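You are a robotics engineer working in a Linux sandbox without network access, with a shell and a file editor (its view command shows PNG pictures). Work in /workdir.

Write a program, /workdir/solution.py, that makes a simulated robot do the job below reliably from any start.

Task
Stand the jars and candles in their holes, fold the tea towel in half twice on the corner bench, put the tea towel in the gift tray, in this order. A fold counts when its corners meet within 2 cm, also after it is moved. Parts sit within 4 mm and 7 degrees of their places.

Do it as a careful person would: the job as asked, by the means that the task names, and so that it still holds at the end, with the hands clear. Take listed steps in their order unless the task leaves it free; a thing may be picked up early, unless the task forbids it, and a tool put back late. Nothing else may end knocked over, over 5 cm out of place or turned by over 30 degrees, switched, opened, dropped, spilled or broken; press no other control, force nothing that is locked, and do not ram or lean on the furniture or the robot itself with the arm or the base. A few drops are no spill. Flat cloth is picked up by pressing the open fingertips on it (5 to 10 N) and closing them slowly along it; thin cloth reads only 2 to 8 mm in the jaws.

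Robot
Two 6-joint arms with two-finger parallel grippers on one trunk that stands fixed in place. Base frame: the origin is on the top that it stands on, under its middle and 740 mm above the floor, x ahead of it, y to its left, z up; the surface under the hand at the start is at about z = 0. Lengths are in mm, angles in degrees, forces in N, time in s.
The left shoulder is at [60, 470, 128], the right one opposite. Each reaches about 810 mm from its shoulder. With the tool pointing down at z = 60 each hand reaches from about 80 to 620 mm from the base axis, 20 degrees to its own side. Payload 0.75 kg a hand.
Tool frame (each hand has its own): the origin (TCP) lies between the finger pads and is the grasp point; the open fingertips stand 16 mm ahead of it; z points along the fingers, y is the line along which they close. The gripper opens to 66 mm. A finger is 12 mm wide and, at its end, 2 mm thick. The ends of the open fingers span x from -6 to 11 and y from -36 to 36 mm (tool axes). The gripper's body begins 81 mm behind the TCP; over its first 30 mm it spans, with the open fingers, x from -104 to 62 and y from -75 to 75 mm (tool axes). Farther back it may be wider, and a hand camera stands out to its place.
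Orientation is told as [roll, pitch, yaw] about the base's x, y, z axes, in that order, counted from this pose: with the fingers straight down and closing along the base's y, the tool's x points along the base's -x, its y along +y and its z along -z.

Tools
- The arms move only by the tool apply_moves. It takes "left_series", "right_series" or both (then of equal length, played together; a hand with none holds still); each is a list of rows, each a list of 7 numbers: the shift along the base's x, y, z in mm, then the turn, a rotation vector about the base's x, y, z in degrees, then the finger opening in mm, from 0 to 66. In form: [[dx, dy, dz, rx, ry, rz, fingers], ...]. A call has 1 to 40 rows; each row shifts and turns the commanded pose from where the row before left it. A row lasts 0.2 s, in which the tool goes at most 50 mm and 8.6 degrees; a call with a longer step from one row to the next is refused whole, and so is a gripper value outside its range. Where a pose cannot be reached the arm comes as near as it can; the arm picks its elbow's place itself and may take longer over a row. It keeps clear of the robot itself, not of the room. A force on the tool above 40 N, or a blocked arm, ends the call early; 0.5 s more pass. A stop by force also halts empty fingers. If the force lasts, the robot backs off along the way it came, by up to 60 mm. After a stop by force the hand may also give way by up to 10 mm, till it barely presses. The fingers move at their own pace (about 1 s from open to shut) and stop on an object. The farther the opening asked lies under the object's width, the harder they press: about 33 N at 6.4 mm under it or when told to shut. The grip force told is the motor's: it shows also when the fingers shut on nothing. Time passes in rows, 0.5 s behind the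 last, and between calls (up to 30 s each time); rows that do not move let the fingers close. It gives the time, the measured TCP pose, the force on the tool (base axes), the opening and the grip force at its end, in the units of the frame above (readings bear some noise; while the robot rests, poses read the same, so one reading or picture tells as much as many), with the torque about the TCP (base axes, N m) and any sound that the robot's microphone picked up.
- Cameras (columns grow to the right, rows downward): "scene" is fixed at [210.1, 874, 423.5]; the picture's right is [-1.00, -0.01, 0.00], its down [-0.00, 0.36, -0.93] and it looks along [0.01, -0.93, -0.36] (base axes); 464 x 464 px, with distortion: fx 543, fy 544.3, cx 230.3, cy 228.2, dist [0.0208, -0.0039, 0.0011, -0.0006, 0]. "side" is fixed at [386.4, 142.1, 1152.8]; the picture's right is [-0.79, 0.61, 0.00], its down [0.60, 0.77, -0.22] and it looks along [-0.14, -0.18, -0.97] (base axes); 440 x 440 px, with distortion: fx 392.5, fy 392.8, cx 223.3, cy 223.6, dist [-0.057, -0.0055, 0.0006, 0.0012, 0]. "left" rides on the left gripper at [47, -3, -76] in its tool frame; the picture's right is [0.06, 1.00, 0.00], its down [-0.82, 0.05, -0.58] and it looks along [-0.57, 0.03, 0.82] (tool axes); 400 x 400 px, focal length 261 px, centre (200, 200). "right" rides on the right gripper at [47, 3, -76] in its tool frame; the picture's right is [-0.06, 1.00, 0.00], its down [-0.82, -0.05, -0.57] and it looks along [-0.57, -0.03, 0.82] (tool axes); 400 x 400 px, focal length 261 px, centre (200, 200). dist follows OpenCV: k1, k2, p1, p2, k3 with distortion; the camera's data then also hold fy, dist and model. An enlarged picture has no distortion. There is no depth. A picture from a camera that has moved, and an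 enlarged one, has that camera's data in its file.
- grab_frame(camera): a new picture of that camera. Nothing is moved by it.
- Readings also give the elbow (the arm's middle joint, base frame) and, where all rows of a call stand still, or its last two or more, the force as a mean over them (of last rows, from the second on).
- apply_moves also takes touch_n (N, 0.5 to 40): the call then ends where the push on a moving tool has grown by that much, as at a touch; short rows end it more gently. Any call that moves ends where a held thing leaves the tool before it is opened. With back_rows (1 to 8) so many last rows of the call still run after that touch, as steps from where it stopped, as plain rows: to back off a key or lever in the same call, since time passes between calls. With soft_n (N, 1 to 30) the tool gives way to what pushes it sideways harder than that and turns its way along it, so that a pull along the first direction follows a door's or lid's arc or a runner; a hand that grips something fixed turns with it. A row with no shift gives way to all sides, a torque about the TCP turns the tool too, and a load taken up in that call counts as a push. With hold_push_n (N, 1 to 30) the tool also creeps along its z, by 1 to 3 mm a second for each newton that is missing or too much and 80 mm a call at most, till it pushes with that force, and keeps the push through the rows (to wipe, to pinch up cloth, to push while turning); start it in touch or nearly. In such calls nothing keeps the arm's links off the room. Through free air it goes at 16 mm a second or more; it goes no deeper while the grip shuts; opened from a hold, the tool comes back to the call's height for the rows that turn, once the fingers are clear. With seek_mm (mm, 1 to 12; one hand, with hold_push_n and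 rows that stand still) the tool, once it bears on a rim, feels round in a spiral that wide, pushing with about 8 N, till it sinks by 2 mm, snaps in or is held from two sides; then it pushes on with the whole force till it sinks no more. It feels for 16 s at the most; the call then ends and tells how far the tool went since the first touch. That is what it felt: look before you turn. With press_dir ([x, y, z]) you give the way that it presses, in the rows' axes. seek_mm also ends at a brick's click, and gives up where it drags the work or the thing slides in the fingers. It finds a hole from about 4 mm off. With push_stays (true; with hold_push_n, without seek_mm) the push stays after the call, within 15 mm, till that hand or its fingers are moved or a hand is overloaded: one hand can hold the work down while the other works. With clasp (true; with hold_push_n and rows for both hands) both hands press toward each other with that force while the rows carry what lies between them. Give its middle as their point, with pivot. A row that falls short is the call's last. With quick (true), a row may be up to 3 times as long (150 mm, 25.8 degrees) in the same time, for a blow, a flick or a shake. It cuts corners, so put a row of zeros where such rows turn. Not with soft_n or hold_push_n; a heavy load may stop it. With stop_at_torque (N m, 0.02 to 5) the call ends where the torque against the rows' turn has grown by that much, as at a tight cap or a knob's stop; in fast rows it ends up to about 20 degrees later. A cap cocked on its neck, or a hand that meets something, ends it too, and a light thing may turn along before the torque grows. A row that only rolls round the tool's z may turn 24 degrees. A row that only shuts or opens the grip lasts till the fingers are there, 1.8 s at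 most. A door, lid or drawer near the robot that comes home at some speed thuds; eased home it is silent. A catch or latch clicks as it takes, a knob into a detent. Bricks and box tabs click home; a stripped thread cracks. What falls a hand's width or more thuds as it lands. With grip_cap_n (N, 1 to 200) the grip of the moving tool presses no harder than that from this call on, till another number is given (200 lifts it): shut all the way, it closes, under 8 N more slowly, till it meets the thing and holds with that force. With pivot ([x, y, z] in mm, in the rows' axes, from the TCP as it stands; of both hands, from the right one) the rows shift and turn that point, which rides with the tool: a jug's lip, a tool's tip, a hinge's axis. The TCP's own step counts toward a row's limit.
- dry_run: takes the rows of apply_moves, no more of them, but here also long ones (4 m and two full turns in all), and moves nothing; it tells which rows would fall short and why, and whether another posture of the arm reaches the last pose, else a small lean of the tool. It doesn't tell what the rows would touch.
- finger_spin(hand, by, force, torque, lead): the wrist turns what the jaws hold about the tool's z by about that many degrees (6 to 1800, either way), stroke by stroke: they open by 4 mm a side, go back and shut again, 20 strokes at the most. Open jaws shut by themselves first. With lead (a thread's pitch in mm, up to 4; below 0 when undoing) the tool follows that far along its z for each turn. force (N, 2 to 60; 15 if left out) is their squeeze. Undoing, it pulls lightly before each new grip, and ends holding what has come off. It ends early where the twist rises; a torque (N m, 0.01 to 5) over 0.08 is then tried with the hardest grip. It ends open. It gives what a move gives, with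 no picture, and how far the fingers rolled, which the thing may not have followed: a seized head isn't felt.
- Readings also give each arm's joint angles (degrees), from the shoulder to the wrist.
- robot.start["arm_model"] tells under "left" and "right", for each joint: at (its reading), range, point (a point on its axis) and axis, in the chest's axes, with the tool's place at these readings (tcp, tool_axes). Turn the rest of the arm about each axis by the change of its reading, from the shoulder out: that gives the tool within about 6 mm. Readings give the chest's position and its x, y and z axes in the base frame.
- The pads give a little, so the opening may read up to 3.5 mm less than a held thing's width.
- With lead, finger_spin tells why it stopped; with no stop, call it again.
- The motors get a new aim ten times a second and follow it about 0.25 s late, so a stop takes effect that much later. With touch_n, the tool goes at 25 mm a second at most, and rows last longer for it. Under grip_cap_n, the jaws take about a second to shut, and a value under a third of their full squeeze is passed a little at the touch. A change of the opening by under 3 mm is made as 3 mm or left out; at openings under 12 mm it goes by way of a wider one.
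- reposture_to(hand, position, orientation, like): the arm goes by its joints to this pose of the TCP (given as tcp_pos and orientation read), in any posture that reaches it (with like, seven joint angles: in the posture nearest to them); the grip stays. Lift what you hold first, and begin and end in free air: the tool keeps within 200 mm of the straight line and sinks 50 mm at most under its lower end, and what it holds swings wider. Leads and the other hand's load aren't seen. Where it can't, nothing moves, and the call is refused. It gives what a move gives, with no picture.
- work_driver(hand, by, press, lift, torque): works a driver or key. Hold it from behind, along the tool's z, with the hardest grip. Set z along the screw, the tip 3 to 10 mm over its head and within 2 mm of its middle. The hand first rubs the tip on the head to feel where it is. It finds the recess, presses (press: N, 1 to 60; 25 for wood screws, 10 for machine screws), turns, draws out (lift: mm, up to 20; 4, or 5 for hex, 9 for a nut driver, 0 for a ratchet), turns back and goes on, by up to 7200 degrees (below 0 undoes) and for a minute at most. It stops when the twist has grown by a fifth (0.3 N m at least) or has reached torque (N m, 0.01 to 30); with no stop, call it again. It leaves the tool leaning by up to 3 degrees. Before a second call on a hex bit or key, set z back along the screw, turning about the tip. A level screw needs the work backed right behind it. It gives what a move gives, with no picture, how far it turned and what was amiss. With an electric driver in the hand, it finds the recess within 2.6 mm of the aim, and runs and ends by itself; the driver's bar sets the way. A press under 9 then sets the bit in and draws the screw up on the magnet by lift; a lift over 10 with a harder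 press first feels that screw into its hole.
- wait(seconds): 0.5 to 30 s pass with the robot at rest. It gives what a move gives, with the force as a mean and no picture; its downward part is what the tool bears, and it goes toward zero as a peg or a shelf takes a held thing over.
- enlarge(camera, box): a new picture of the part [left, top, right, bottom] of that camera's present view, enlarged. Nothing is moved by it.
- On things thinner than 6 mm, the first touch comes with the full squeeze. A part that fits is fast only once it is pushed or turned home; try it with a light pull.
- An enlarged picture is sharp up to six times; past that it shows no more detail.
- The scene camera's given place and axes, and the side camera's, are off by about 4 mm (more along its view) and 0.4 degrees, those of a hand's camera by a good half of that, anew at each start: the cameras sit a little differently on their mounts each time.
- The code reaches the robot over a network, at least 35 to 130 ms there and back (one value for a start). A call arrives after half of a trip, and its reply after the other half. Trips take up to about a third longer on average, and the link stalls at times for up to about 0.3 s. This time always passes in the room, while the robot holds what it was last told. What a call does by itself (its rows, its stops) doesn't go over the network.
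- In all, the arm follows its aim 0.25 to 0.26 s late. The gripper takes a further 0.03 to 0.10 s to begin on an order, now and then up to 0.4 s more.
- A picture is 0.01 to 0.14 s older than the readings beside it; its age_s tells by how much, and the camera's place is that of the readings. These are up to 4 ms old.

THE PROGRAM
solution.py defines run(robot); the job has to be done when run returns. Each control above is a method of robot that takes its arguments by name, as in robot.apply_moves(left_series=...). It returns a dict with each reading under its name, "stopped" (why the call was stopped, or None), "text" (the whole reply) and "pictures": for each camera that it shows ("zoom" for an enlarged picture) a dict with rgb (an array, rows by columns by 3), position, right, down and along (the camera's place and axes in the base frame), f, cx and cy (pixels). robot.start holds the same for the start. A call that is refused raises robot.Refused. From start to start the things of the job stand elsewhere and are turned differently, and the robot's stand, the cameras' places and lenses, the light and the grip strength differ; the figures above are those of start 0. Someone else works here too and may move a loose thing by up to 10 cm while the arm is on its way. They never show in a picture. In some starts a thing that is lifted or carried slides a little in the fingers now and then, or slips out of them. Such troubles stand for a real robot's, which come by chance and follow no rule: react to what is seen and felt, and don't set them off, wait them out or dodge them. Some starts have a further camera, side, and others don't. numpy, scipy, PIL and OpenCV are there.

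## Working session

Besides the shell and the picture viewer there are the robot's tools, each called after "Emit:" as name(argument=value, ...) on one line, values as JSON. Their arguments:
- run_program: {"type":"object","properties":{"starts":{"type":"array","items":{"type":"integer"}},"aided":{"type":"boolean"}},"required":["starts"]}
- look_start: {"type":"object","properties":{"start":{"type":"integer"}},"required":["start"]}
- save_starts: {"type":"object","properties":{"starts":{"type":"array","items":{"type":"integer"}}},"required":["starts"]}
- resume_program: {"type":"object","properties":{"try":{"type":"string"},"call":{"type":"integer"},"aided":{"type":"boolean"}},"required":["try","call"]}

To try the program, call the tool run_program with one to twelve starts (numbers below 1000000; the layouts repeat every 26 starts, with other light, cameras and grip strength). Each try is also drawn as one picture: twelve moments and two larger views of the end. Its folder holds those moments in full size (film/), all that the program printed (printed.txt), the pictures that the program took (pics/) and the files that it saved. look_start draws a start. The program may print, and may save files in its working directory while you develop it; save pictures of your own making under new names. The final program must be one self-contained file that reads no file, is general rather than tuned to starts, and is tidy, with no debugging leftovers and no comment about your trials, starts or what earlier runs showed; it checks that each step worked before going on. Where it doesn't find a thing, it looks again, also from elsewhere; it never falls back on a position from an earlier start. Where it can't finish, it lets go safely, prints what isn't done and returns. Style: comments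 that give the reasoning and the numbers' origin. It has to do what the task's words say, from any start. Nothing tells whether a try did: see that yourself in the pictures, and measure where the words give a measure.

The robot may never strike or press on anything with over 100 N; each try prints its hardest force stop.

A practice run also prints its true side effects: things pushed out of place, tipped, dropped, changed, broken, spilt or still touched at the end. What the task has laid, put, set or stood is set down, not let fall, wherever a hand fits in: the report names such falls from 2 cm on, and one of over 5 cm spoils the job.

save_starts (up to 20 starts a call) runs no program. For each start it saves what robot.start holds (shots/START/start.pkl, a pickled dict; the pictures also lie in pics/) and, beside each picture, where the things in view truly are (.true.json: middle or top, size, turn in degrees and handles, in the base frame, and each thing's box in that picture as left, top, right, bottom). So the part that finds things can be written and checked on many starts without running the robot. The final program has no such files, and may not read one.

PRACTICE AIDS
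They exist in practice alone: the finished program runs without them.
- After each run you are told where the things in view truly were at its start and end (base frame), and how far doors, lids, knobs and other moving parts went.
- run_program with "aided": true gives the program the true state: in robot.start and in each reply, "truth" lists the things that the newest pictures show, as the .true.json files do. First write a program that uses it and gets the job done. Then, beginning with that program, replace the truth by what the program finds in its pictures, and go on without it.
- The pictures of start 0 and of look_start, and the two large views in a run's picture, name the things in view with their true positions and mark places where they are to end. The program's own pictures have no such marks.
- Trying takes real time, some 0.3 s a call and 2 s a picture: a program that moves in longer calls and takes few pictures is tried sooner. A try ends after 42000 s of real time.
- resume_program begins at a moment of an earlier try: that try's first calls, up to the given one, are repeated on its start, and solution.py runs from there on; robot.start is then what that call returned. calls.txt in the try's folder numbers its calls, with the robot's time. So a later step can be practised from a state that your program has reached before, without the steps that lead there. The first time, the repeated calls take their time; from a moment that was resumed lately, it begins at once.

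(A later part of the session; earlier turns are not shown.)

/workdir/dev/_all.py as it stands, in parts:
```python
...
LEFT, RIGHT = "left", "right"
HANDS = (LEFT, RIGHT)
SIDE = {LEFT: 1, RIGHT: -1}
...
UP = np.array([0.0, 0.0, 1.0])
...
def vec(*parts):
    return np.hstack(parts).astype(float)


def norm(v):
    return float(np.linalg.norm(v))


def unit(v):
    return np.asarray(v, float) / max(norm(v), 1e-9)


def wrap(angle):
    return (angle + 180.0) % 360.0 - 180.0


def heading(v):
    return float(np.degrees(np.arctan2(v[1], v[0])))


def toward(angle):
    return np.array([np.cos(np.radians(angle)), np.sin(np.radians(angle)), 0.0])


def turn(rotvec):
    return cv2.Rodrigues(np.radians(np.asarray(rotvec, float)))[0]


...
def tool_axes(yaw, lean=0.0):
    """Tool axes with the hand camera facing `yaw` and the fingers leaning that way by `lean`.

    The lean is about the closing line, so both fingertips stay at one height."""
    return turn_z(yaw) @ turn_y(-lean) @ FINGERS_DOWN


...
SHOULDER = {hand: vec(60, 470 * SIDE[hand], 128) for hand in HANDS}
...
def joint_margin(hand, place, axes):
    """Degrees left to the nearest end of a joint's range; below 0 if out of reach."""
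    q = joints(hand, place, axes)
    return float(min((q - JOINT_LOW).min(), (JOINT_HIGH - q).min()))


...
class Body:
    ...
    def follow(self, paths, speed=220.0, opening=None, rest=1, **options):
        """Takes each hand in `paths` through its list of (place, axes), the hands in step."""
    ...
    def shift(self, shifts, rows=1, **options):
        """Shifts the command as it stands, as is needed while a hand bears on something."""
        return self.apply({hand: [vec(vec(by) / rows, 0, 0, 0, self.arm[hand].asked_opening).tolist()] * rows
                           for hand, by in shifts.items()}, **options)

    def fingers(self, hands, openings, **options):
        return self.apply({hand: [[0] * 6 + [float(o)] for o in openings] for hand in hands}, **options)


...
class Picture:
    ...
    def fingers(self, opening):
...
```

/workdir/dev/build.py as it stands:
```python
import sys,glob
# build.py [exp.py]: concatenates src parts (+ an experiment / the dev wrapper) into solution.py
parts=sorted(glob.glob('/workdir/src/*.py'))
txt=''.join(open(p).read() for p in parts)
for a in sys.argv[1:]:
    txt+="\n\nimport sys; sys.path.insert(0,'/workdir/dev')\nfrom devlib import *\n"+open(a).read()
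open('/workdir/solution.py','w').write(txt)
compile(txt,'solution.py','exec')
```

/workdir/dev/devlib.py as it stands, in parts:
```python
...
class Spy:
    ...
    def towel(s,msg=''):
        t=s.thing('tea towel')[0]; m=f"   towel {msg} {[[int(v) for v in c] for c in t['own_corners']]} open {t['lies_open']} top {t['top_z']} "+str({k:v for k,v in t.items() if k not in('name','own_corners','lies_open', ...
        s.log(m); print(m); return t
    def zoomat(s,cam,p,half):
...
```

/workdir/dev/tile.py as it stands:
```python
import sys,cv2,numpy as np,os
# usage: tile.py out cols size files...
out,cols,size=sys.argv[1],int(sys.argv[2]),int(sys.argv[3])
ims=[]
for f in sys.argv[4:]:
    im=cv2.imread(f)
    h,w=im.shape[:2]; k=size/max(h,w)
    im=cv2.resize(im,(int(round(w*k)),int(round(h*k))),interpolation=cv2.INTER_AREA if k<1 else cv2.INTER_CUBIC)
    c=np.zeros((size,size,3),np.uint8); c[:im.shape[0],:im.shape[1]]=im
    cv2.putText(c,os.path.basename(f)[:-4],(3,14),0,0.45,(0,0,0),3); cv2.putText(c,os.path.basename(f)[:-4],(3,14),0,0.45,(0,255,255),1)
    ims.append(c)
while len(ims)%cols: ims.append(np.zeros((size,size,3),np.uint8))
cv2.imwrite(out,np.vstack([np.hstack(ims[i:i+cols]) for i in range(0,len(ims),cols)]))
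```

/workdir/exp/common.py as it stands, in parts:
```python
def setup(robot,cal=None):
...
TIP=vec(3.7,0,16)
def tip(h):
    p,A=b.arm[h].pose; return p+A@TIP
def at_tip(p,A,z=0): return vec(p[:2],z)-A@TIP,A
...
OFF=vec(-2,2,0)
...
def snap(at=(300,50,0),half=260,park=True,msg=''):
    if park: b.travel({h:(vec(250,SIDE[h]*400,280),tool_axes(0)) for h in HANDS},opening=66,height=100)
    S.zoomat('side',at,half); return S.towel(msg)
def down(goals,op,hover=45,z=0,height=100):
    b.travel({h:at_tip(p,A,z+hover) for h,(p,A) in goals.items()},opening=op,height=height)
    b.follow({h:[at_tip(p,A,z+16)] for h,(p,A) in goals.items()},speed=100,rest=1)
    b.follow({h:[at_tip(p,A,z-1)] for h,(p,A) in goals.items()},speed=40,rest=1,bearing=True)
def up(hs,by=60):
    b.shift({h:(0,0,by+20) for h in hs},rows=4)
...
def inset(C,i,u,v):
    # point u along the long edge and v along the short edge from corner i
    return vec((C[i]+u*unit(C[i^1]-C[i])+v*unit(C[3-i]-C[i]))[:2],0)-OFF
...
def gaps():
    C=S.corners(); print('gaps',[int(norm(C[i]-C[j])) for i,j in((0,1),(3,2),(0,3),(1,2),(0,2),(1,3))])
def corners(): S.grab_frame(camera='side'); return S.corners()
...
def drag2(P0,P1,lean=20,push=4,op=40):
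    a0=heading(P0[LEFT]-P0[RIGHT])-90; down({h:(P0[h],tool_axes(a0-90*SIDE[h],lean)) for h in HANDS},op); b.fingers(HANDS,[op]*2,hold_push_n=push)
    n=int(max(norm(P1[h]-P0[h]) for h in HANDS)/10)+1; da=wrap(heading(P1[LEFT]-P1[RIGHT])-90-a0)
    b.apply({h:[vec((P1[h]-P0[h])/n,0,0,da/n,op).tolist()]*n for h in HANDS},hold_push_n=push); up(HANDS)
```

View /workdir/viz/a.png

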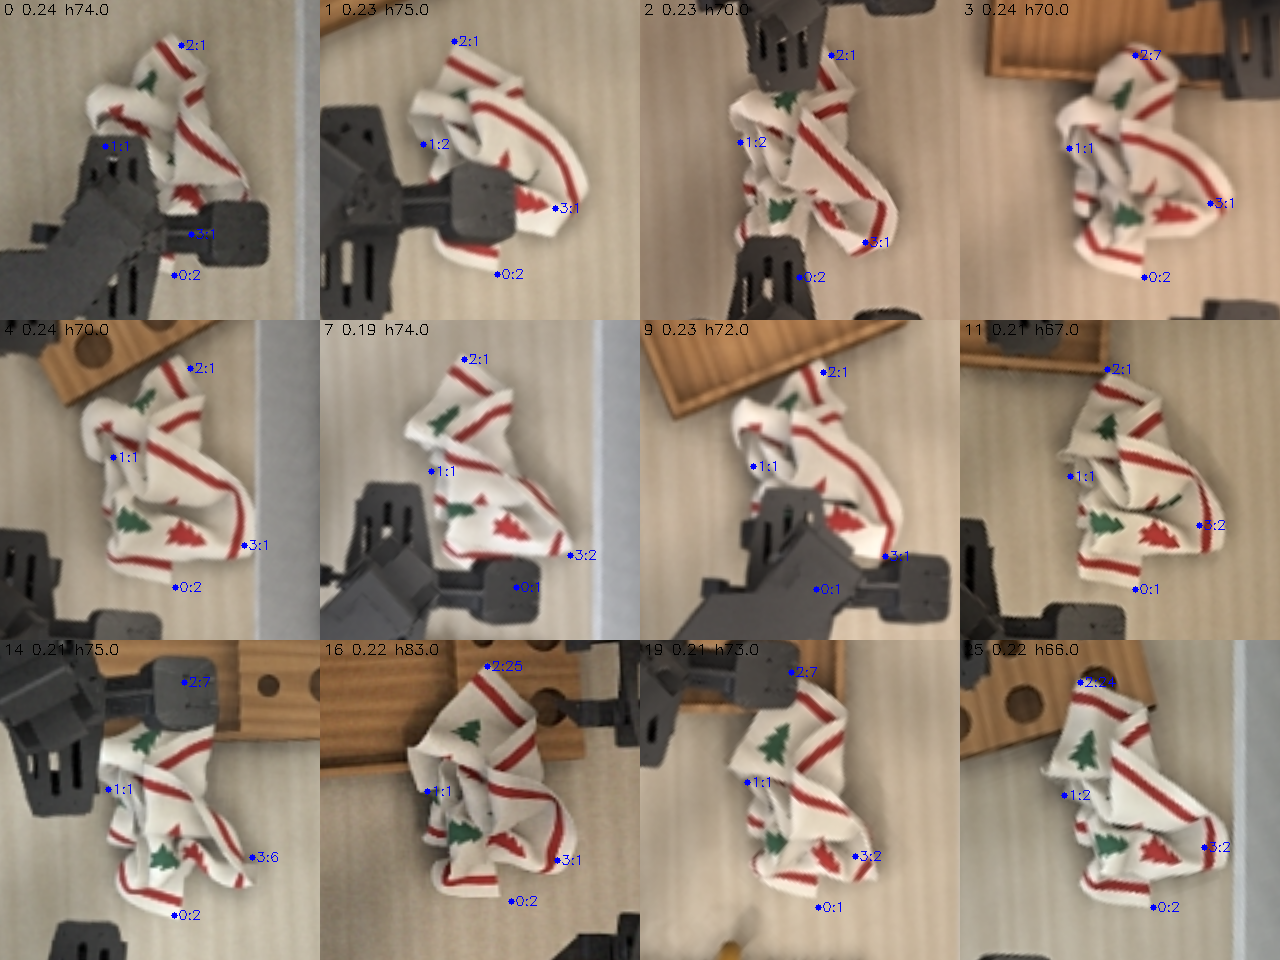

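```bash
cd /workdir && cat >> exp/common.py <<'E'
def drag_axes(h,pts):
    best=None
    for yaw in range(0,360,15):
        for lean in (0,10,20,30):
            A=tool_axes(yaw,lean); m=min(joint_margin(h,*at_tip(p,A,z)) for p in pts for z in (0,60))
            sc=20*min(m-3,0)-.5*lean-.1*abs(wrap(yaw-heading(pts[0]-SHOULDER[h])))
            if best is None or sc>best[0]: best=(sc,A)
    return best[1]
def drags(D,push=4,op=0,step=14):
    # D: hand -> list of points
    A={h:drag_axes(h,D[h]) for h in D}; hs=list(D)
    for h in hs: down({h:(D[h][0],A[h])},op,height=130)
    b.fingers(hs,[op]*2,hold_push_n=push)
    for k in range(1,len(D[hs[0]])):
        d={h:vec((D[h][k]-tip(h))[:2],0) for h in hs}; st=b.shift(d,rows=int(max(norm(v) for v in d.values())/step)+1,hold_push_n=push)
    print('drag',[(tip(h),b.arm[h].force) for h in hs],st); up(hs,80)
E
cat > exp/f1.py <<'E'
def run(robot):
    setup(robot,'010_start2'); C=corners(); snap(); y0=55
    p0=vec(C[0][:2],0)-OFF+vec(-18,-14,0); p2=vec(C[2][:2],0)-OFF+vec(-5,22,0)
    drags({LEFT:[p0,vec(400,y0+110,0)]}); C=snap()['own_corners']
    p2=vec(C[2][:2],0)-OFF+22*unit(vec((vec(C[0])-C[2])[:2],0)); p0=vec(C[0][:2],0)-OFF+22*unit(vec((vec(C[2])-C[0])[:2],0))
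    drags({LEFT:[p0,vec(475,y0+120,0)],RIGHT:[p2,vec(125,y0-120,0)]}); snap()
E
python3 dev/build.py exp/common.py exp/f1.py
```

```text
(no output)
```

Emit:
resume_program(try="runs/010_start2", call=24, aided=true)

```text
start 2: the program ran to its end; ended at 81 s after 23 calls; force stops 0; side effects: none; picture: runs/043_start2/film.png
truly, at the start (base frame, mm): gift tray middle [317.0, -305.0, 12.0], turned -74.0 degrees; jam jar middle [256.0, 394.0, 33.0], turned -90.0 degrees; jam jar middle [330.0, 394.0, 33.0], turned -90.0 degrees; jam jar middle [404.0, 394.0, 33.0], turned -90.0 degrees; beeswax candle middle [256.0, 326.0, 41.0], turned -90.0 degrees; beeswax candle middle [352.0, 326.0, 41.0], turned -94.0 degrees; beeswax candle middle [404.0, 326.0, 41.0], turned -90.0 degrees; tea towel middle [339.0, 25.0, 21.0], its own corners [[338.0, 142.0, 2.0], [279.0, 7.0, 2.0], [370.0, -80.0, 1.0], [404.0, 107.0, 1.0]], 23% lying open; corner bench top [300.0, 28.0, 0.0], turned -90.0 degrees; gift tray top [262.0, -320.0, 6.0], turned -74.0 degrees; plywood goods board middle [330.0, 362.0, 5.0], turned -90.0 degrees
truly, at the end (base frame, mm): gift tray middle [317.0, -305.0, 12.0], turned -74.0 degrees; jam jar middle [256.0, 394.0, 33.0], turned -90.0 degrees; jam jar middle [330.0, 394.0, 33.0], turned -90.0 degrees; jam jar middle [404.0, 394.0, 33.0], turned -90.0 degrees; beeswax candle middle [256.0, 326.0, 41.0], turned -90.0 degrees; beeswax candle middle [352.0, 326.0, 41.0], turned -94.0 degrees; beeswax candle middle [404.0, 326.0, 41.0], turned -90.0 degrees; tea towel middle [302.0, 39.0, 8.0], its own corners [[470.0, 195.0, 2.0], [245.0, 77.0, 2.0], [114.0, -82.0, 1.0], [446.0, -15.0, 1.0]], 55% lying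 open; corner bench top [300.0, 28.0, 0.0], turned -90.0 degrees; gift tray top [262.0, -320.0, 6.0], turned -74.0 degrees; plywood goods board middle [330.0, 362.0, 5.0], turned -90.0 degrees; green t-shirt middle [379.0, 560.0, 35.0], its own corners (two of the hem, then the upper outer ends) [[281.0, 538.0, 2.0], [371.0, 525.0, 1.0], [450.0, 489.0, 1.0], [344.0, 658.0, 1.0]], the middle of its top edge [476.0, 599.0, 8.0], 22% lying open
   towel  [[338, 142, 2], [279, 7, 2], [370, -80, 1], [404, 107, 1]] open 0.23 top 70.0 
drag [(array([395.4, 163.5,   0.2]), array([-6.6,  2.5,  6.3]))] None
   towel  [[402, 180, 2], [279, 8, 2], [368, -83, 1], [451, 98, 1]] open 0.28 top 74.0 
drag [(array([471.2, 173.7,   0. ]), array([-7.4,  3.7,  5.8])), (array([130.7, -68.1,   1.9]), array([3.6, 5.4, 6.8]))] None
   towel  [[470, 195, 2], [245, 77, 2], [114, -82, 1], [446, -15, 1]] open 0.55 top 40.0
```

```bash
cd /workdir && cat > dev/z.sh <<'E'
#!/bin/bash
# z.sh cols size [pattern] : montage of the newest run's zoomed pictures
d=$(ls -d /workdir/runs/* | tail -1); tail -1 $d/calls.txt; grep -h TEXT $d/log.txt | grep -v "stops so far: [0-9]*, the hardest at [0-9]* N'\]" | cut -c1-200 | head -4
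python3 /workdir/dev/tile.py /workdir/viz/a.png ${1:-3} ${2:-420} $(grep " pic " $d/log.txt | grep -E "${3:-box}" | awk '{printf "'$d'/p%03d.png\n",$3}')
E
chmod +x dev/z.sh; dev/z.sh 3 420
```

```text
47 81.2 s enlarge
```

View /workdir/viz/a.png

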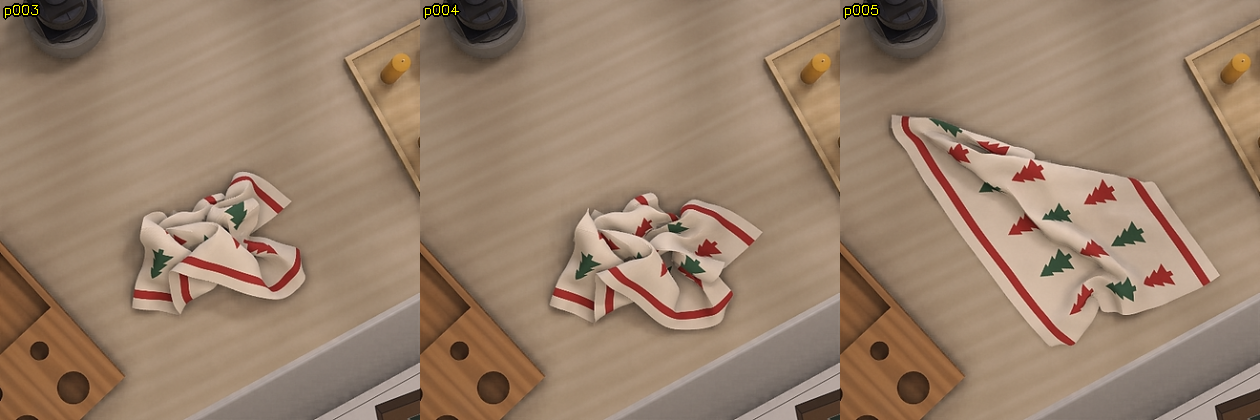

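```bash
cd /workdir
cat >> exp/common.py <<'E'
CLOSE=[40,36,32,28,24,20,16,12,0]
def ridge(P,lean=15,op=44,push=8):
    a=heading(P[LEFT]-P[RIGHT])-90; down({h:(P[h],tool_axes(a-90*SIDE[h],lean)) for h in HANDS},op); b.fingers(HANDS,[op]*3,hold_push_n=push)
    st=b.fingers(HANDS,[o for o in range(op-4,11,-4)]+[0],hold_push_n=push)
    if st: b.fingers(HANDS,[0,0])
    print('ridge',L.opening,R.opening,st and st[:20]); return (P[LEFT]+P[RIGHT])/2,a,norm(P[LEFT]-P[RIGHT])/2
def duo2(mid,angle,hw,roll=0,least=15):
    for lean in range(least,80,3):
        out={}
        for h in HANDS:
            A=turn(-roll*toward(angle+90))@tool_axes(angle-90*SIDE[h],lean); p=vec(mid)+SIDE[h]*hw*toward(angle+90); out[h]=(p-A@TIP,A)
        if min(joint_margin(h,*out[h]) for h in HANDS)>2: return out
    print('reach',mid); return out
def duogo(keys,hw,least=15,**k):
    P=[duo2(m,a,hw,r,least) for m,a,r in keys]; return b.follow({h:[p[h] for p in P] for h in HANDS},**k)
E
cat > exp/f1.py <<'E'
def run(robot):
    setup(robot,'010_start2'); C=corners(); y0=55
    p0=vec(C[0][:2],0)-OFF+vec(-22,-18,0); p3=vec(C[3][:2],0)-OFF+vec(-25,8,0)
    drags({LEFT:[p0,vec(478,y0+118,0)],RIGHT:[p3,vec(470,y0-135,0)]}); snap()
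E
python3 dev/build.py exp/common.py exp/f1.py
```

```text
(no output)
```

Emit:
resume_program(try="runs/043_start2", call=47, aided=true)

```text
start 2: the program ran to its end; ended at 101 s after 13 calls; force stops 0; side effects: none; picture: runs/044_start2/film.png
truly, at the start (base frame, mm): gift tray middle [317.0, -305.0, 12.0], turned -74.0 degrees; jam jar middle [256.0, 394.0, 33.0], turned -90.0 degrees; jam jar middle [330.0, 394.0, 33.0], turned -90.0 degrees; jam jar middle [404.0, 394.0, 33.0], turned -90.0 degrees; beeswax candle middle [256.0, 326.0, 41.0], turned -90.0 degrees; beeswax candle middle [352.0, 326.0, 41.0], turned -94.0 degrees; beeswax candle middle [404.0, 326.0, 41.0], turned -90.0 degrees; tea towel middle [339.0, 25.0, 21.0], its own corners [[338.0, 142.0, 2.0], [279.0, 7.0, 2.0], [370.0, -80.0, 1.0], [404.0, 107.0, 1.0]], 23% lying open; corner bench top [300.0, 28.0, 0.0], turned -90.0 degrees; gift tray top [262.0, -320.0, 6.0], turned -74.0 degrees; plywood goods board middle [330.0, 362.0, 5.0], turned -90.0 degrees
truly, at the end (base frame, mm): gift tray middle [317.0, -305.0, 12.0], turned -74.0 degrees; jam jar middle [256.0, 394.0, 33.0], turned -90.0 degrees; jam jar middle [330.0, 394.0, 33.0], turned -90.0 degrees; jam jar middle [404.0, 394.0, 33.0], turned -90.0 degrees; beeswax candle middle [256.0, 326.0, 41.0], turned -90.0 degrees; beeswax candle middle [352.0, 326.0, 41.0], turned -94.0 degrees; beeswax candle middle [404.0, 326.0, 41.0], turned -90.0 degrees; tea towel middle [330.0, 13.0, 5.0], its own corners [[504.0, 169.0, 4.0], [245.0, 77.0, 2.0], [145.0, -97.0, 1.0], [488.0, -89.0, 1.0]], 71% lying open; corner bench top [300.0, 28.0, 0.0], turned -90.0 degrees; gift tray top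 [262.0, -320.0, 6.0], turned -74.0 degrees; plywood goods board middle [330.0, 362.0, 5.0], turned -90.0 degrees; green t-shirt middle [379.0, 560.0, 35.0], its own corners (two of the hem, then the upper outer ends) [[281.0, 538.0, 2.0], [371.0, 525.0, 1.0], [450.0, 489.0, 1.0], [344.0, 658.0, 1.0]], the middle of its top edge [476.0, 599.0, 8.0], 22% lying open
drag [(array([473.7, 169.4,  -0.3]), array([-7. ,  3.5,  6. ])), (array([464.2, -71.6,   3.6]), array([ 5.9, 10.3,  8.6]))] None
   towel  [[504, 169, 4], [245, 77, 2], [145, -97, 1], [488, -89, 1]] open 0.71 top 33.0
```

```bash
cd /workdir && dev/z.sh 1 480
```

```text
60 101.0 s enlarge
```

View /workdir/viz/a.png

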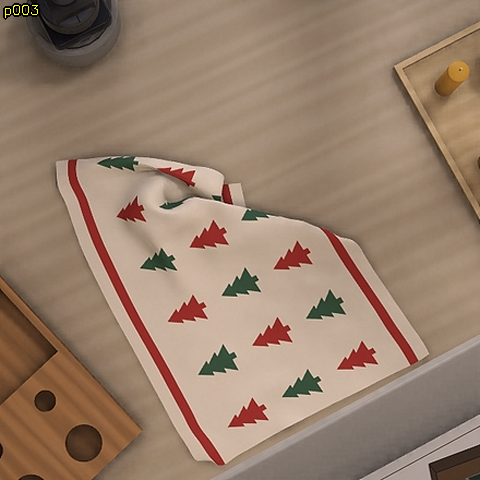

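```bash
cd /workdir && cat > exp/f1.py <<'E'
def run(robot):
    setup(robot,'010_start2'); C=corners(); y0=55
    p1=vec(C[1][:2],0)-OFF+vec(8,-8,0)
    drags({LEFT:[p1,vec(100,y0+135,0)]}); C=np.array(snap()['own_corners']); S.zoomat('side',C[3],60)
E
python3 dev/build.py exp/common.py exp/f1.py
```

```text
(no output)
```

Emit:
resume_program(try="runs/044_start2", call=60, aided=true)

```text
start 2: the program ran to its end; ended at 116 s after 11 calls; force stops 0; side effects: none; picture: runs/045_start2/film.png
truly, at the start (base frame, mm): gift tray middle [317.0, -305.0, 12.0], turned -74.0 degrees; jam jar middle [256.0, 394.0, 33.0], turned -90.0 degrees; jam jar middle [330.0, 394.0, 33.0], turned -90.0 degrees; jam jar middle [404.0, 394.0, 33.0], turned -90.0 degrees; beeswax candle middle [256.0, 326.0, 41.0], turned -90.0 degrees; beeswax candle middle [352.0, 326.0, 41.0], turned -94.0 degrees; beeswax candle middle [404.0, 326.0, 41.0], turned -90.0 degrees; tea towel middle [339.0, 25.0, 21.0], its own corners [[338.0, 142.0, 2.0], [279.0, 7.0, 2.0], [370.0, -80.0, 1.0], [404.0, 107.0, 1.0]], 23% lying open; corner bench top [300.0, 28.0, 0.0], turned -90.0 degrees; gift tray top [262.0, -320.0, 6.0], turned -74.0 degrees; plywood goods board middle [330.0, 362.0, 5.0], turned -90.0 degrees
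truly, at the end (base frame, mm): gift tray middle [317.0, -305.0, 12.0], turned -74.0 degrees; jam jar middle [256.0, 394.0, 33.0], turned -90.0 degrees; jam jar middle [330.0, 394.0, 33.0], turned -90.0 degrees; jam jar middle [404.0, 394.0, 33.0], turned -90.0 degrees; beeswax candle middle [256.0, 326.0, 41.0], turned -90.0 degrees; beeswax candle middle [352.0, 326.0, 41.0], turned -94.0 degrees; beeswax candle middle [404.0, 326.0, 41.0], turned -90.0 degrees; tea towel middle [265.0, 57.0, 3.0], its own corners [[460.0, 195.0, 5.0], [92.0, 198.0, 2.0], [127.0, -72.0, 2.0], [436.0, -58.0, 1.0]], 89% lying open; corner bench top [300.0, 28.0, 0.0], turned -90.0 degrees; gift tray top [262.0, -320.0, 6.0], turned -74.0 degrees; plywood goods board middle [330.0, 362.0, 5.0], turned -90.0 degrees; green t-shirt middle [379.0, 560.0, 35.0], its own corners (two of the hem, then the upper outer ends) [[281.0, 538.0, 2.0], [371.0, 525.0, 1.0], [450.0, 489.0, 1.0], [344.0, 658.0, 1.0]], the middle of its top edge [476.0, 599.0, 8.0], 22% lying open
drag [(array([102.5, 187.1,   1.3]), array([ 2.9, -6.5,  6.4]))] None
   towel  [[460, 195, 5], [92, 198, 2], [127, -72, 2], [436, -58, 1]] open 0.89 top 22.0
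```

```bash
cd /workdir && dev/z.sh 2 440
```

```text
71 116.0 s enlarge
```

View /workdir/viz/a.png

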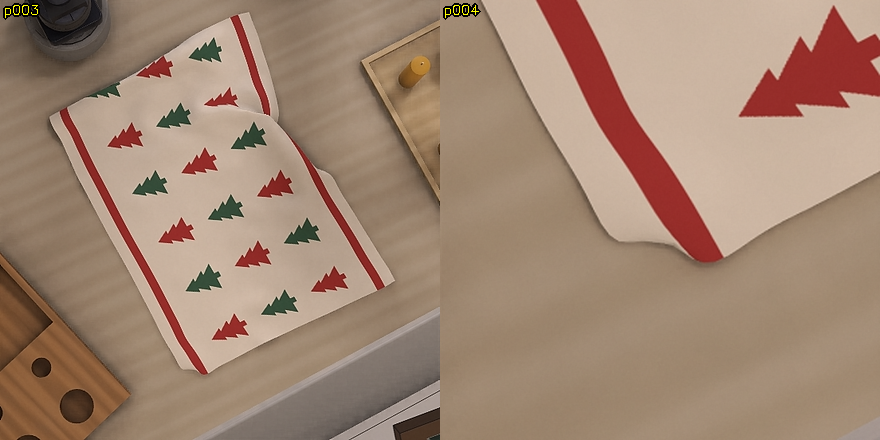

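```bash
cd /workdir && cat > exp/f1.py <<'E'
def run(robot):
    setup(robot,'010_start2'); C=corners(); y0=55
    d=toward(-3); n=toward(87); c0=vec(C[0][:2],0)-OFF
    mid,a,hw=ridge({LEFT:c0-85*d-24*n,RIGHT:c0-85*d-244*n}); hw-=1
    duogo([(mid+60*UP,a,0),((300,y0,200),0,0),((200,y0,325),0,0),((125,y0,325),0,0)],hw,speed=130,rest=4); S.zoomat('scene',(130,y0,170),200); S.towel()
    duogo([((100,y0,292),0,0),((140,y0,255),0,0),((240,y0,170),0,0),((360,y0,75),0,0),((460,y0,62),0,0),((470,y0,48),0,0),((425,y0,4),0,0)],hw,speed=110,rest=2); S.zoomat('scene',(400,y0,50),140); S.towel()
    b.fingers(HANDS,[44]); up(HANDS); snap()
E
python3 dev/build.py exp/common.py exp/f1.py
```

```text
(no output)
```

Emit:
resume_program(try="runs/045_start2", call=71, aided=true)

```text
start 2: the program ran to its end; ended at 152 s after 16 calls; force stops 0; side effects: none; picture: runs/046_start2/film.png
truly, at the start (base frame, mm): gift tray middle [317.0, -305.0, 12.0], turned -74.0 degrees; jam jar middle [256.0, 394.0, 33.0], turned -90.0 degrees; jam jar middle [330.0, 394.0, 33.0], turned -90.0 degrees; jam jar middle [404.0, 394.0, 33.0], turned -90.0 degrees; beeswax candle middle [256.0, 326.0, 41.0], turned -90.0 degrees; beeswax candle middle [352.0, 326.0, 41.0], turned -94.0 degrees; beeswax candle middle [404.0, 326.0, 41.0], turned -90.0 degrees; tea towel middle [339.0, 25.0, 21.0], its own corners [[338.0, 142.0, 2.0], [279.0, 7.0, 2.0], [370.0, -80.0, 1.0], [404.0, 107.0, 1.0]], 23% lying open; corner bench top [300.0, 28.0, 0.0], turned -90.0 degrees; gift tray top [262.0, -320.0, 6.0], turned -74.0 degrees; plywood goods board middle [330.0, 362.0, 5.0], turned -90.0 degrees
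truly, at the end (base frame, mm): gift tray middle [317.0, -305.0, 12.0], turned -74.0 degrees; jam jar middle [256.0, 394.0, 33.0], turned -90.0 degrees; jam jar middle [330.0, 394.0, 33.0], turned -90.0 degrees; jam jar middle [404.0, 394.0, 33.0], turned -90.0 degrees; beeswax candle middle [256.0, 326.0, 41.0], turned -90.0 degrees; beeswax candle middle [352.0, 326.0, 41.0], turned -94.0 degrees; beeswax candle middle [404.0, 326.0, 41.0], turned -90.0 degrees; tea towel middle [363.0, 45.0, 3.0], its own corners [[445.0, 188.0, 1.0], [189.0, 177.0, 1.0], [193.0, -100.0, 1.0], [463.0, -67.0, 3.0]], 73% lying open; corner bench top [300.0, 28.0, 0.0], turned -90.0 degrees; gift tray top [262.0, -320.0, 6.0], turned -74.0 degrees; plywood goods board middle [330.0, 362.0, 5.0], turned -90.0 degrees; green t-shirt middle [379.0, 560.0, 35.0], its own corners (two of the hem, then the upper outer ends) [[281.0, 538.0, 2.0], [371.0, 525.0, 1.0], [450.0, 489.0, 1.0], [344.0, 658.0, 1.0]], the middle of its top edge [476.0, 599.0, 8.0], 22% lying open
ridge 3.1 2.6 None
   towel  [[134, 190, 260], [100, 184, 33], [115, -89, 25], [127, -69, 264]] open 0.09 top 339.0 
   towel  [[428, 187, 1], [186, 179, 1], [185, -97, 1], [445, -66, 1]] open 0.71 top 25.0 
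   towel  [[445, 188, 1], [189, 177, 1], [193, -100, 1], [463, -67, 3]] open 0.73 top 22.0
```

```bash
cd /workdir && dev/z.sh 3 440
```

```text
87 152.0 s enlarge
```

View /workdir/viz/a.png

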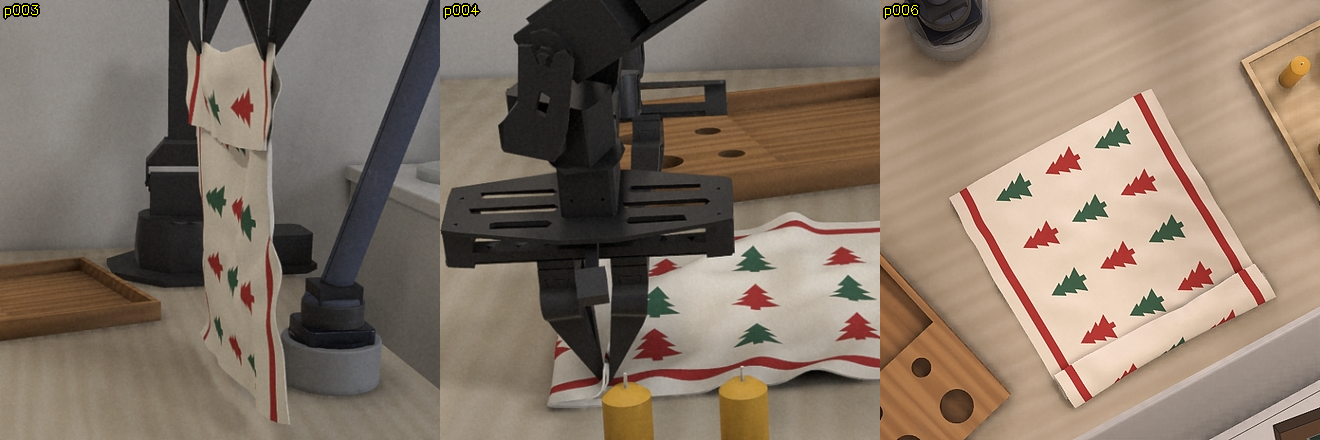

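```bash
cd /workdir && grep -n "" runs/046_start2/calls.txt | sed -n 78,82p; cat > exp/f1.py <<'E'
def run(robot):
    setup(robot,'010_start2'); y0=55; hw=109
    duogo([((100,y0,295),0,0),((140,y0,258),0,0),((240,y0,175),0,0),((350,y0,90),0,0),((440,y0,78),0,0),((435,y0,62),0,0),((400,y0,30),0,0),((380,y0,4),0,0)],hw,speed=110,rest=2); S.zoomat('scene',(400,y0,50),140); S.towel()
    b.fingers(HANDS,[44]); up(HANDS); C=np.array(snap()['own_corners'])
    P={LEFT:inset(C,0,22,35),RIGHT:inset(C,3,22,35)}; drag2(P,{h:P[h]+vec(60,0,0) for h in HANDS}); snap()
E
python3 dev/build.py exp/common.py exp/f1.py
```

```text
78:78 138.5 s apply_moves
79:79 138.6 s grab_frame
80:80 138.8 s enlarge
81:81 145.0 s apply_moves
82:82 145.2 s enlarge
```

Emit:
resume_program(try="runs/046_start2", call=78, aided=true)

```text
start 2: the program ran to its end; ended at 167 s after 16 calls; force stops 0; side effects: none; picture: runs/047_start2/film.png
truly, at the start (base frame, mm): gift tray middle [317.0, -305.0, 12.0], turned -74.0 degrees; jam jar middle [256.0, 394.0, 33.0], turned -90.0 degrees; jam jar middle [330.0, 394.0, 33.0], turned -90.0 degrees; jam jar middle [404.0, 394.0, 33.0], turned -90.0 degrees; beeswax candle middle [256.0, 326.0, 41.0], turned -90.0 degrees; beeswax candle middle [352.0, 326.0, 41.0], turned -94.0 degrees; beeswax candle middle [404.0, 326.0, 41.0], turned -90.0 degrees; tea towel middle [339.0, 25.0, 21.0], its own corners [[338.0, 142.0, 2.0], [279.0, 7.0, 2.0], [370.0, -80.0, 1.0], [404.0, 107.0, 1.0]], 23% lying open; corner bench top [300.0, 28.0, 0.0], turned -90.0 degrees; gift tray top [262.0, -320.0, 6.0], turned -74.0 degrees; plywood goods board middle [330.0, 362.0, 5.0], turned -90.0 degrees
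truly, at the end (base frame, mm): gift tray middle [317.0, -305.0, 12.0], turned -74.0 degrees; jam jar middle [256.0, 394.0, 33.0], turned -90.0 degrees; jam jar middle [330.0, 394.0, 33.0], turned -90.0 degrees; jam jar middle [404.0, 394.0, 33.0], turned -90.0 degrees; beeswax candle middle [256.0, 326.0, 41.0], turned -90.0 degrees; beeswax candle middle [352.0, 326.0, 41.0], turned -94.0 degrees; beeswax candle middle [404.0, 326.0, 41.0], turned -90.0 degrees; tea towel middle [391.0, 50.0, 2.0], its own corners [[517.0, 185.0, 4.0], [239.0, 198.0, 1.0], [213.0, -77.0, 1.0], [493.0, -70.0, 1.0]], 74% lying open; corner bench top [300.0, 28.0, 0.0], turned -90.0 degrees; gift tray top [262.0, -320.0, 6.0], turned -74.0 degrees; plywood goods board middle [330.0, 362.0, 5.0], turned -90.0 degrees; green t-shirt middle [379.0, 560.0, 35.0], its own corners (two of the hem, then the upper outer ends) [[281.0, 538.0, 2.0], [371.0, 525.0, 1.0], [450.0, 489.0, 1.0], [344.0, 658.0, 1.0]], the middle of its top edge [476.0, 599.0, 8.0], 22% lying open
   towel  [[435, 193, 3], [168, 181, 1], [166, -95, 1], [433, -71, 1]] open 0.7 top 21.0 
   towel  [[454, 188, 4], [184, 194, 1], [165, -83, 1], [439, -69, 1]] open 0.72 top 19.0 
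   towel  [[517, 185, 4], [239, 198, 1], [213, -77, 1], [493, -70, 1]] open 0.74 top 14.0
```

```bash
cd /workdir && dev/z.sh 3 440
```

```text
94 166.6 s enlarge
```

View /workdir/viz/a.png

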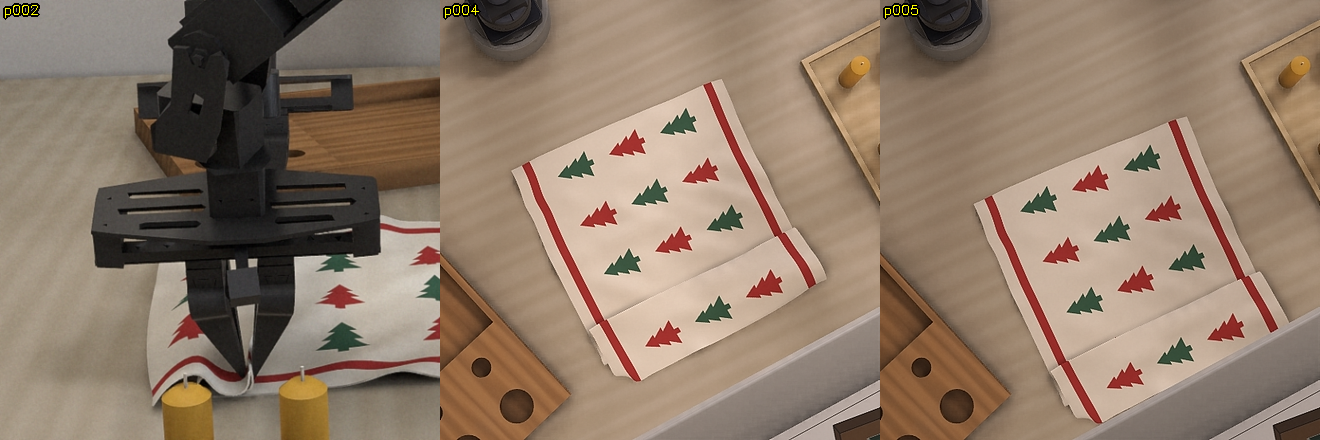

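```bash
cd /workdir && cat > exp/f1.py <<'E'
def run(robot):
    setup(robot,'010_start2'); C=corners(); y0=55
    n=unit(vec((C[1]-C[2])[:2],0)); d=np.cross(n,UP); m=vec(((C[1]+C[2])/2)[:2],0)-OFF+195*d
    mid,a,hw=ridge({LEFT:m+113*n,RIGHT:m-113*n}); print('draw',(corners()-C)@d,[(tip(h)-m)@d for h in HANDS])
    duogo([(mid+60*UP,a,0),((330,y0,140),0,0),((330,y0,215),0,0),((400,y0,215),0,0)],hw,speed=110,rest=4); S.zoomat('scene',(400,y0,110),130); S.towel(); print(tip(LEFT),tip(RIGHT))
    duogo([((420,y0,180),0,0),((385,y0,145),0,0),((310,y0,80),0,0),((255,y0,35),0,-10),((215,y0,14),0,-25)],hw,speed=100,rest=2)
    b.fingers(HANDS,[24]); duogo([((195,y0,40),0,-25),((195,y0,100),0,0)],hw,speed=100); snap(); gaps()
E
python3 dev/build.py exp/common.py exp/f1.py
```

```text
(no output)
```

Emit:
resume_program(try="runs/046_start2", call=87, aided=true)

```text
start 2: the program ran to its end; ended at 183 s after 16 calls; force stops 0; side effects: none; picture: runs/048_start2/film.png
truly, at the start (base frame, mm): gift tray middle [317.0, -305.0, 12.0], turned -74.0 degrees; jam jar middle [256.0, 394.0, 33.0], turned -90.0 degrees; jam jar middle [330.0, 394.0, 33.0], turned -90.0 degrees; jam jar middle [404.0, 394.0, 33.0], turned -90.0 degrees; beeswax candle middle [256.0, 326.0, 41.0], turned -90.0 degrees; beeswax candle middle [352.0, 326.0, 41.0], turned -94.0 degrees; beeswax candle middle [404.0, 326.0, 41.0], turned -90.0 degrees; tea towel middle [339.0, 25.0, 21.0], its own corners [[338.0, 142.0, 2.0], [279.0, 7.0, 2.0], [370.0, -80.0, 1.0], [404.0, 107.0, 1.0]], 23% lying open; corner bench top [300.0, 28.0, 0.0], turned -90.0 degrees; gift tray top [262.0, -320.0, 6.0], turned -74.0 degrees; plywood goods board middle [330.0, 362.0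, 5.0], turned -90.0 degrees
truly, at the end (base frame, mm): gift tray middle [317.0, -305.0, 12.0], turned -74.0 degrees; jam jar middle [256.0, 394.0, 33.0], turned -90.0 degrees; jam jar middle [330.0, 394.0, 33.0], turned -90.0 degrees; jam jar middle [404.0, 394.0, 33.0], turned -90.0 degrees; beeswax candle middle [256.0, 326.0, 41.0], turned -90.0 degrees; beeswax candle middle [352.0, 326.0, 41.0], turned -94.0 degrees; beeswax candle middle [404.0, 326.0, 41.0], turned -90.0 degrees; tea towel middle [295.0, 65.0, 3.0], its own corners [[382.0, 214.0, 2.0], [383.0, 200.0, 1.0], [385.0, -76.0, 5.0], [395.0, -61.0, 1.0]], 51% lying open; corner bench top [300.0, 28.0, 0.0], turned -90.0 degrees; gift tray top [262.0, -320.0, 6.0], turned -74.0 degrees; plywood goods board middle [330.0, 362.0, 5.0], turned -90.0 degrees; green t-shirt middle [379.0, 560.0, 35.0], its own corners (two of the hem, then the upper outer ends) [[281.0, 538.0, 2.0], [371.0, 525.0, 1.0], [450.0, 489.0, 1.0], [344.0, 658.0, 1.0]], the middle of its top edge [476.0, 599.0, 8.0], 22% lying open
ridge 2.6 3.1 None
draw [-10.   28.1  21.1  -6. ] [np.float64(0.0180787444498173), np.float64(-1.0430343085533031)]
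   towel  [[390, 214, 53], [380, 190, 33], [391, -75, 31], [388, -46, 43]] open 0.08 top 230.0 
[398.1 165.8 211.5] [396.8 -57.1 211.6]
   towel  [[382, 214, 2], [383, 200, 1], [385, -76, 5], [395, -61, 1]] open 0.51 top 27.0 
gaps [14, 18, 275, 276, 290, 261]
```

```bash
cd /workdir && dev/z.sh 2 520
```

```text
103 183.3 s enlarge
```

View /workdir/viz/a.png

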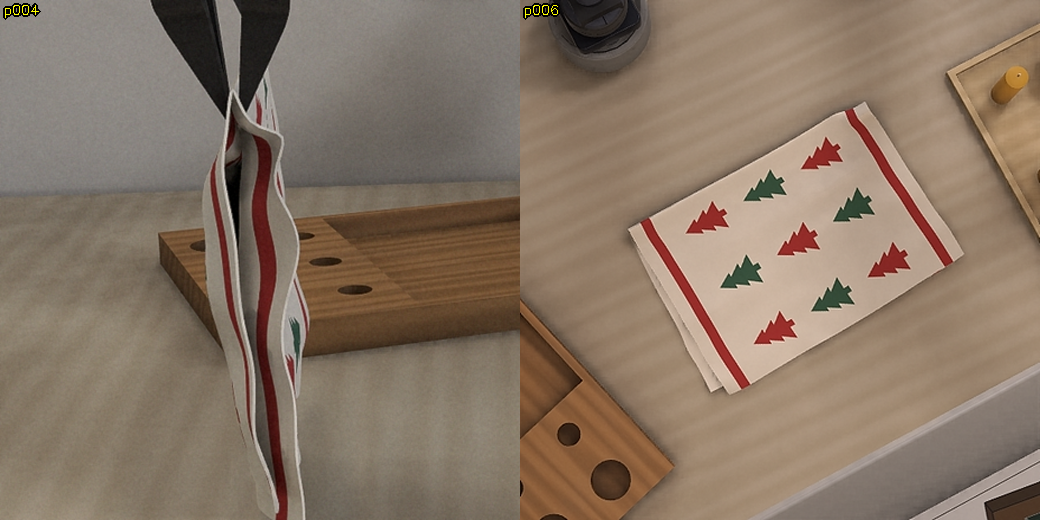

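```bash
cd /workdir
cat > exp/f1.py <<'E'
def run(robot):
    setup(robot,'010_start2'); C=corners(); y0=55
    n=unit(vec((C[1]-C[2])[:2],0)); d=np.cross(n,UP); m=vec(((C[1]+C[2])/2)[:2],0)-OFF+195*d
    mid,a,hw=ridge({LEFT:m+113*n,RIGHT:m-113*n},op=32); print('draw',(corners()-C)@d,[(tip(h)-m)@d for h in HANDS])
    duogo([(mid+60*UP,a,0),((330,y0,140),0,0),((330,y0,215),0,0),((400,y0,215),0,0)],hw,speed=110,rest=4); S.zoomat('scene',(400,y0,110),130); S.towel(); print(tip(LEFT),tip(RIGHT))
    duogo([((420,y0,183),0,0),((385,y0,148),0,0),((310,y0,80),0,0),((255,y0,35),0,-10),((215,y0,14),0,-25)],hw,speed=100,rest=2)
    b.fingers(HANDS,[24]); duogo([((195,y0,40),0,-25),((195,y0,100),0,0)],hw,speed=100); snap(); gaps()
E
python3 dev/build.py exp/common.py exp/f1.py
```

```text
(no output)
```

Emit:
resume_program(try="runs/046_start2", call=87, aided=true)

```text
start 2: the program ran to its end; ended at 183 s after 16 calls; force stops 0; side effects: none; picture: runs/049_start2/film.png
truly, at the start (base frame, mm): gift tray middle [317.0, -305.0, 12.0], turned -74.0 degrees; jam jar middle [256.0, 394.0, 33.0], turned -90.0 degrees; jam jar middle [330.0, 394.0, 33.0], turned -90.0 degrees; jam jar middle [404.0, 394.0, 33.0], turned -90.0 degrees; beeswax candle middle [256.0, 326.0, 41.0], turned -90.0 degrees; beeswax candle middle [352.0, 326.0, 41.0], turned -94.0 degrees; beeswax candle middle [404.0, 326.0, 41.0], turned -90.0 degrees; tea towel middle [339.0, 25.0, 21.0], its own corners [[338.0, 142.0, 2.0], [279.0, 7.0, 2.0], [370.0, -80.0, 1.0], [404.0, 107.0, 1.0]], 23% lying open; corner bench top [300.0, 28.0, 0.0], turned -90.0 degrees; gift tray top [262.0, -320.0, 6.0], turned -74.0 degrees; plywood goods board middle [330.0,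 362.0, 5.0], turned -90.0 degrees
truly, at the end (base frame, mm): gift tray middle [317.0, -305.0, 12.0], turned -74.0 degrees; jam jar middle [256.0, 394.0, 33.0], turned -90.0 degrees; jam jar middle [330.0, 394.0, 33.0], turned -90.0 degrees; jam jar middle [404.0, 394.0, 33.0], turned -90.0 degrees; beeswax candle middle [256.0, 326.0, 41.0], turned -90.0 degrees; beeswax candle middle [352.0, 326.0, 41.0], turned -94.0 degrees; beeswax candle middle [404.0, 326.0, 41.0], turned -90.0 degrees; tea towel middle [294.0, 62.0, 3.0], its own corners [[379.0, 213.0, 1.0], [383.0, 193.0, 1.0], [382.0, -84.0, 7.0], [394.0, -60.0, 1.0]], 51% lying open; corner bench top [300.0, 28.0, 0.0], turned -90.0 degrees; gift tray top [262.0, -320.0, 6.0], turned -74.0 degrees; plywood goods board middle [330.0, 362.0, 5.0], turned -90.0 degrees; green t-shirt middle [379.0, 560.0, 35.0], its own corners (two of the hem, then the upper outer ends) [[281.0, 538.0, 2.0], [371.0, 525.0, 1.0], [450.0, 489.0, 1.0], [344.0, 658.0, 1.0]], the middle of its top edge [476.0, 599.0, 8.0], 22% lying open
ridge 8.1 2.6 None
draw [-4.   7.8 24.8 -8. ] [np.float64(-0.16100688110583633), np.float64(2.270948709663491)]
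   towel  [[401, 212, 55], [382, 182, 24], [407, -89, 30], [399, -46, 45]] open 0.1 top 226.0 
[398.4 165.7 213.6] [398.7 -57.1 212.3]
   towel  [[379, 213, 1], [383, 193, 1], [382, -84, 7], [394, -60, 1]] open 0.51 top 30.0 
gaps [20, 27, 273, 277, 297, 253]
```

```bash
cd /workdir && dev/z.sh 2 520
```

```text
103 182.9 s enlarge
```

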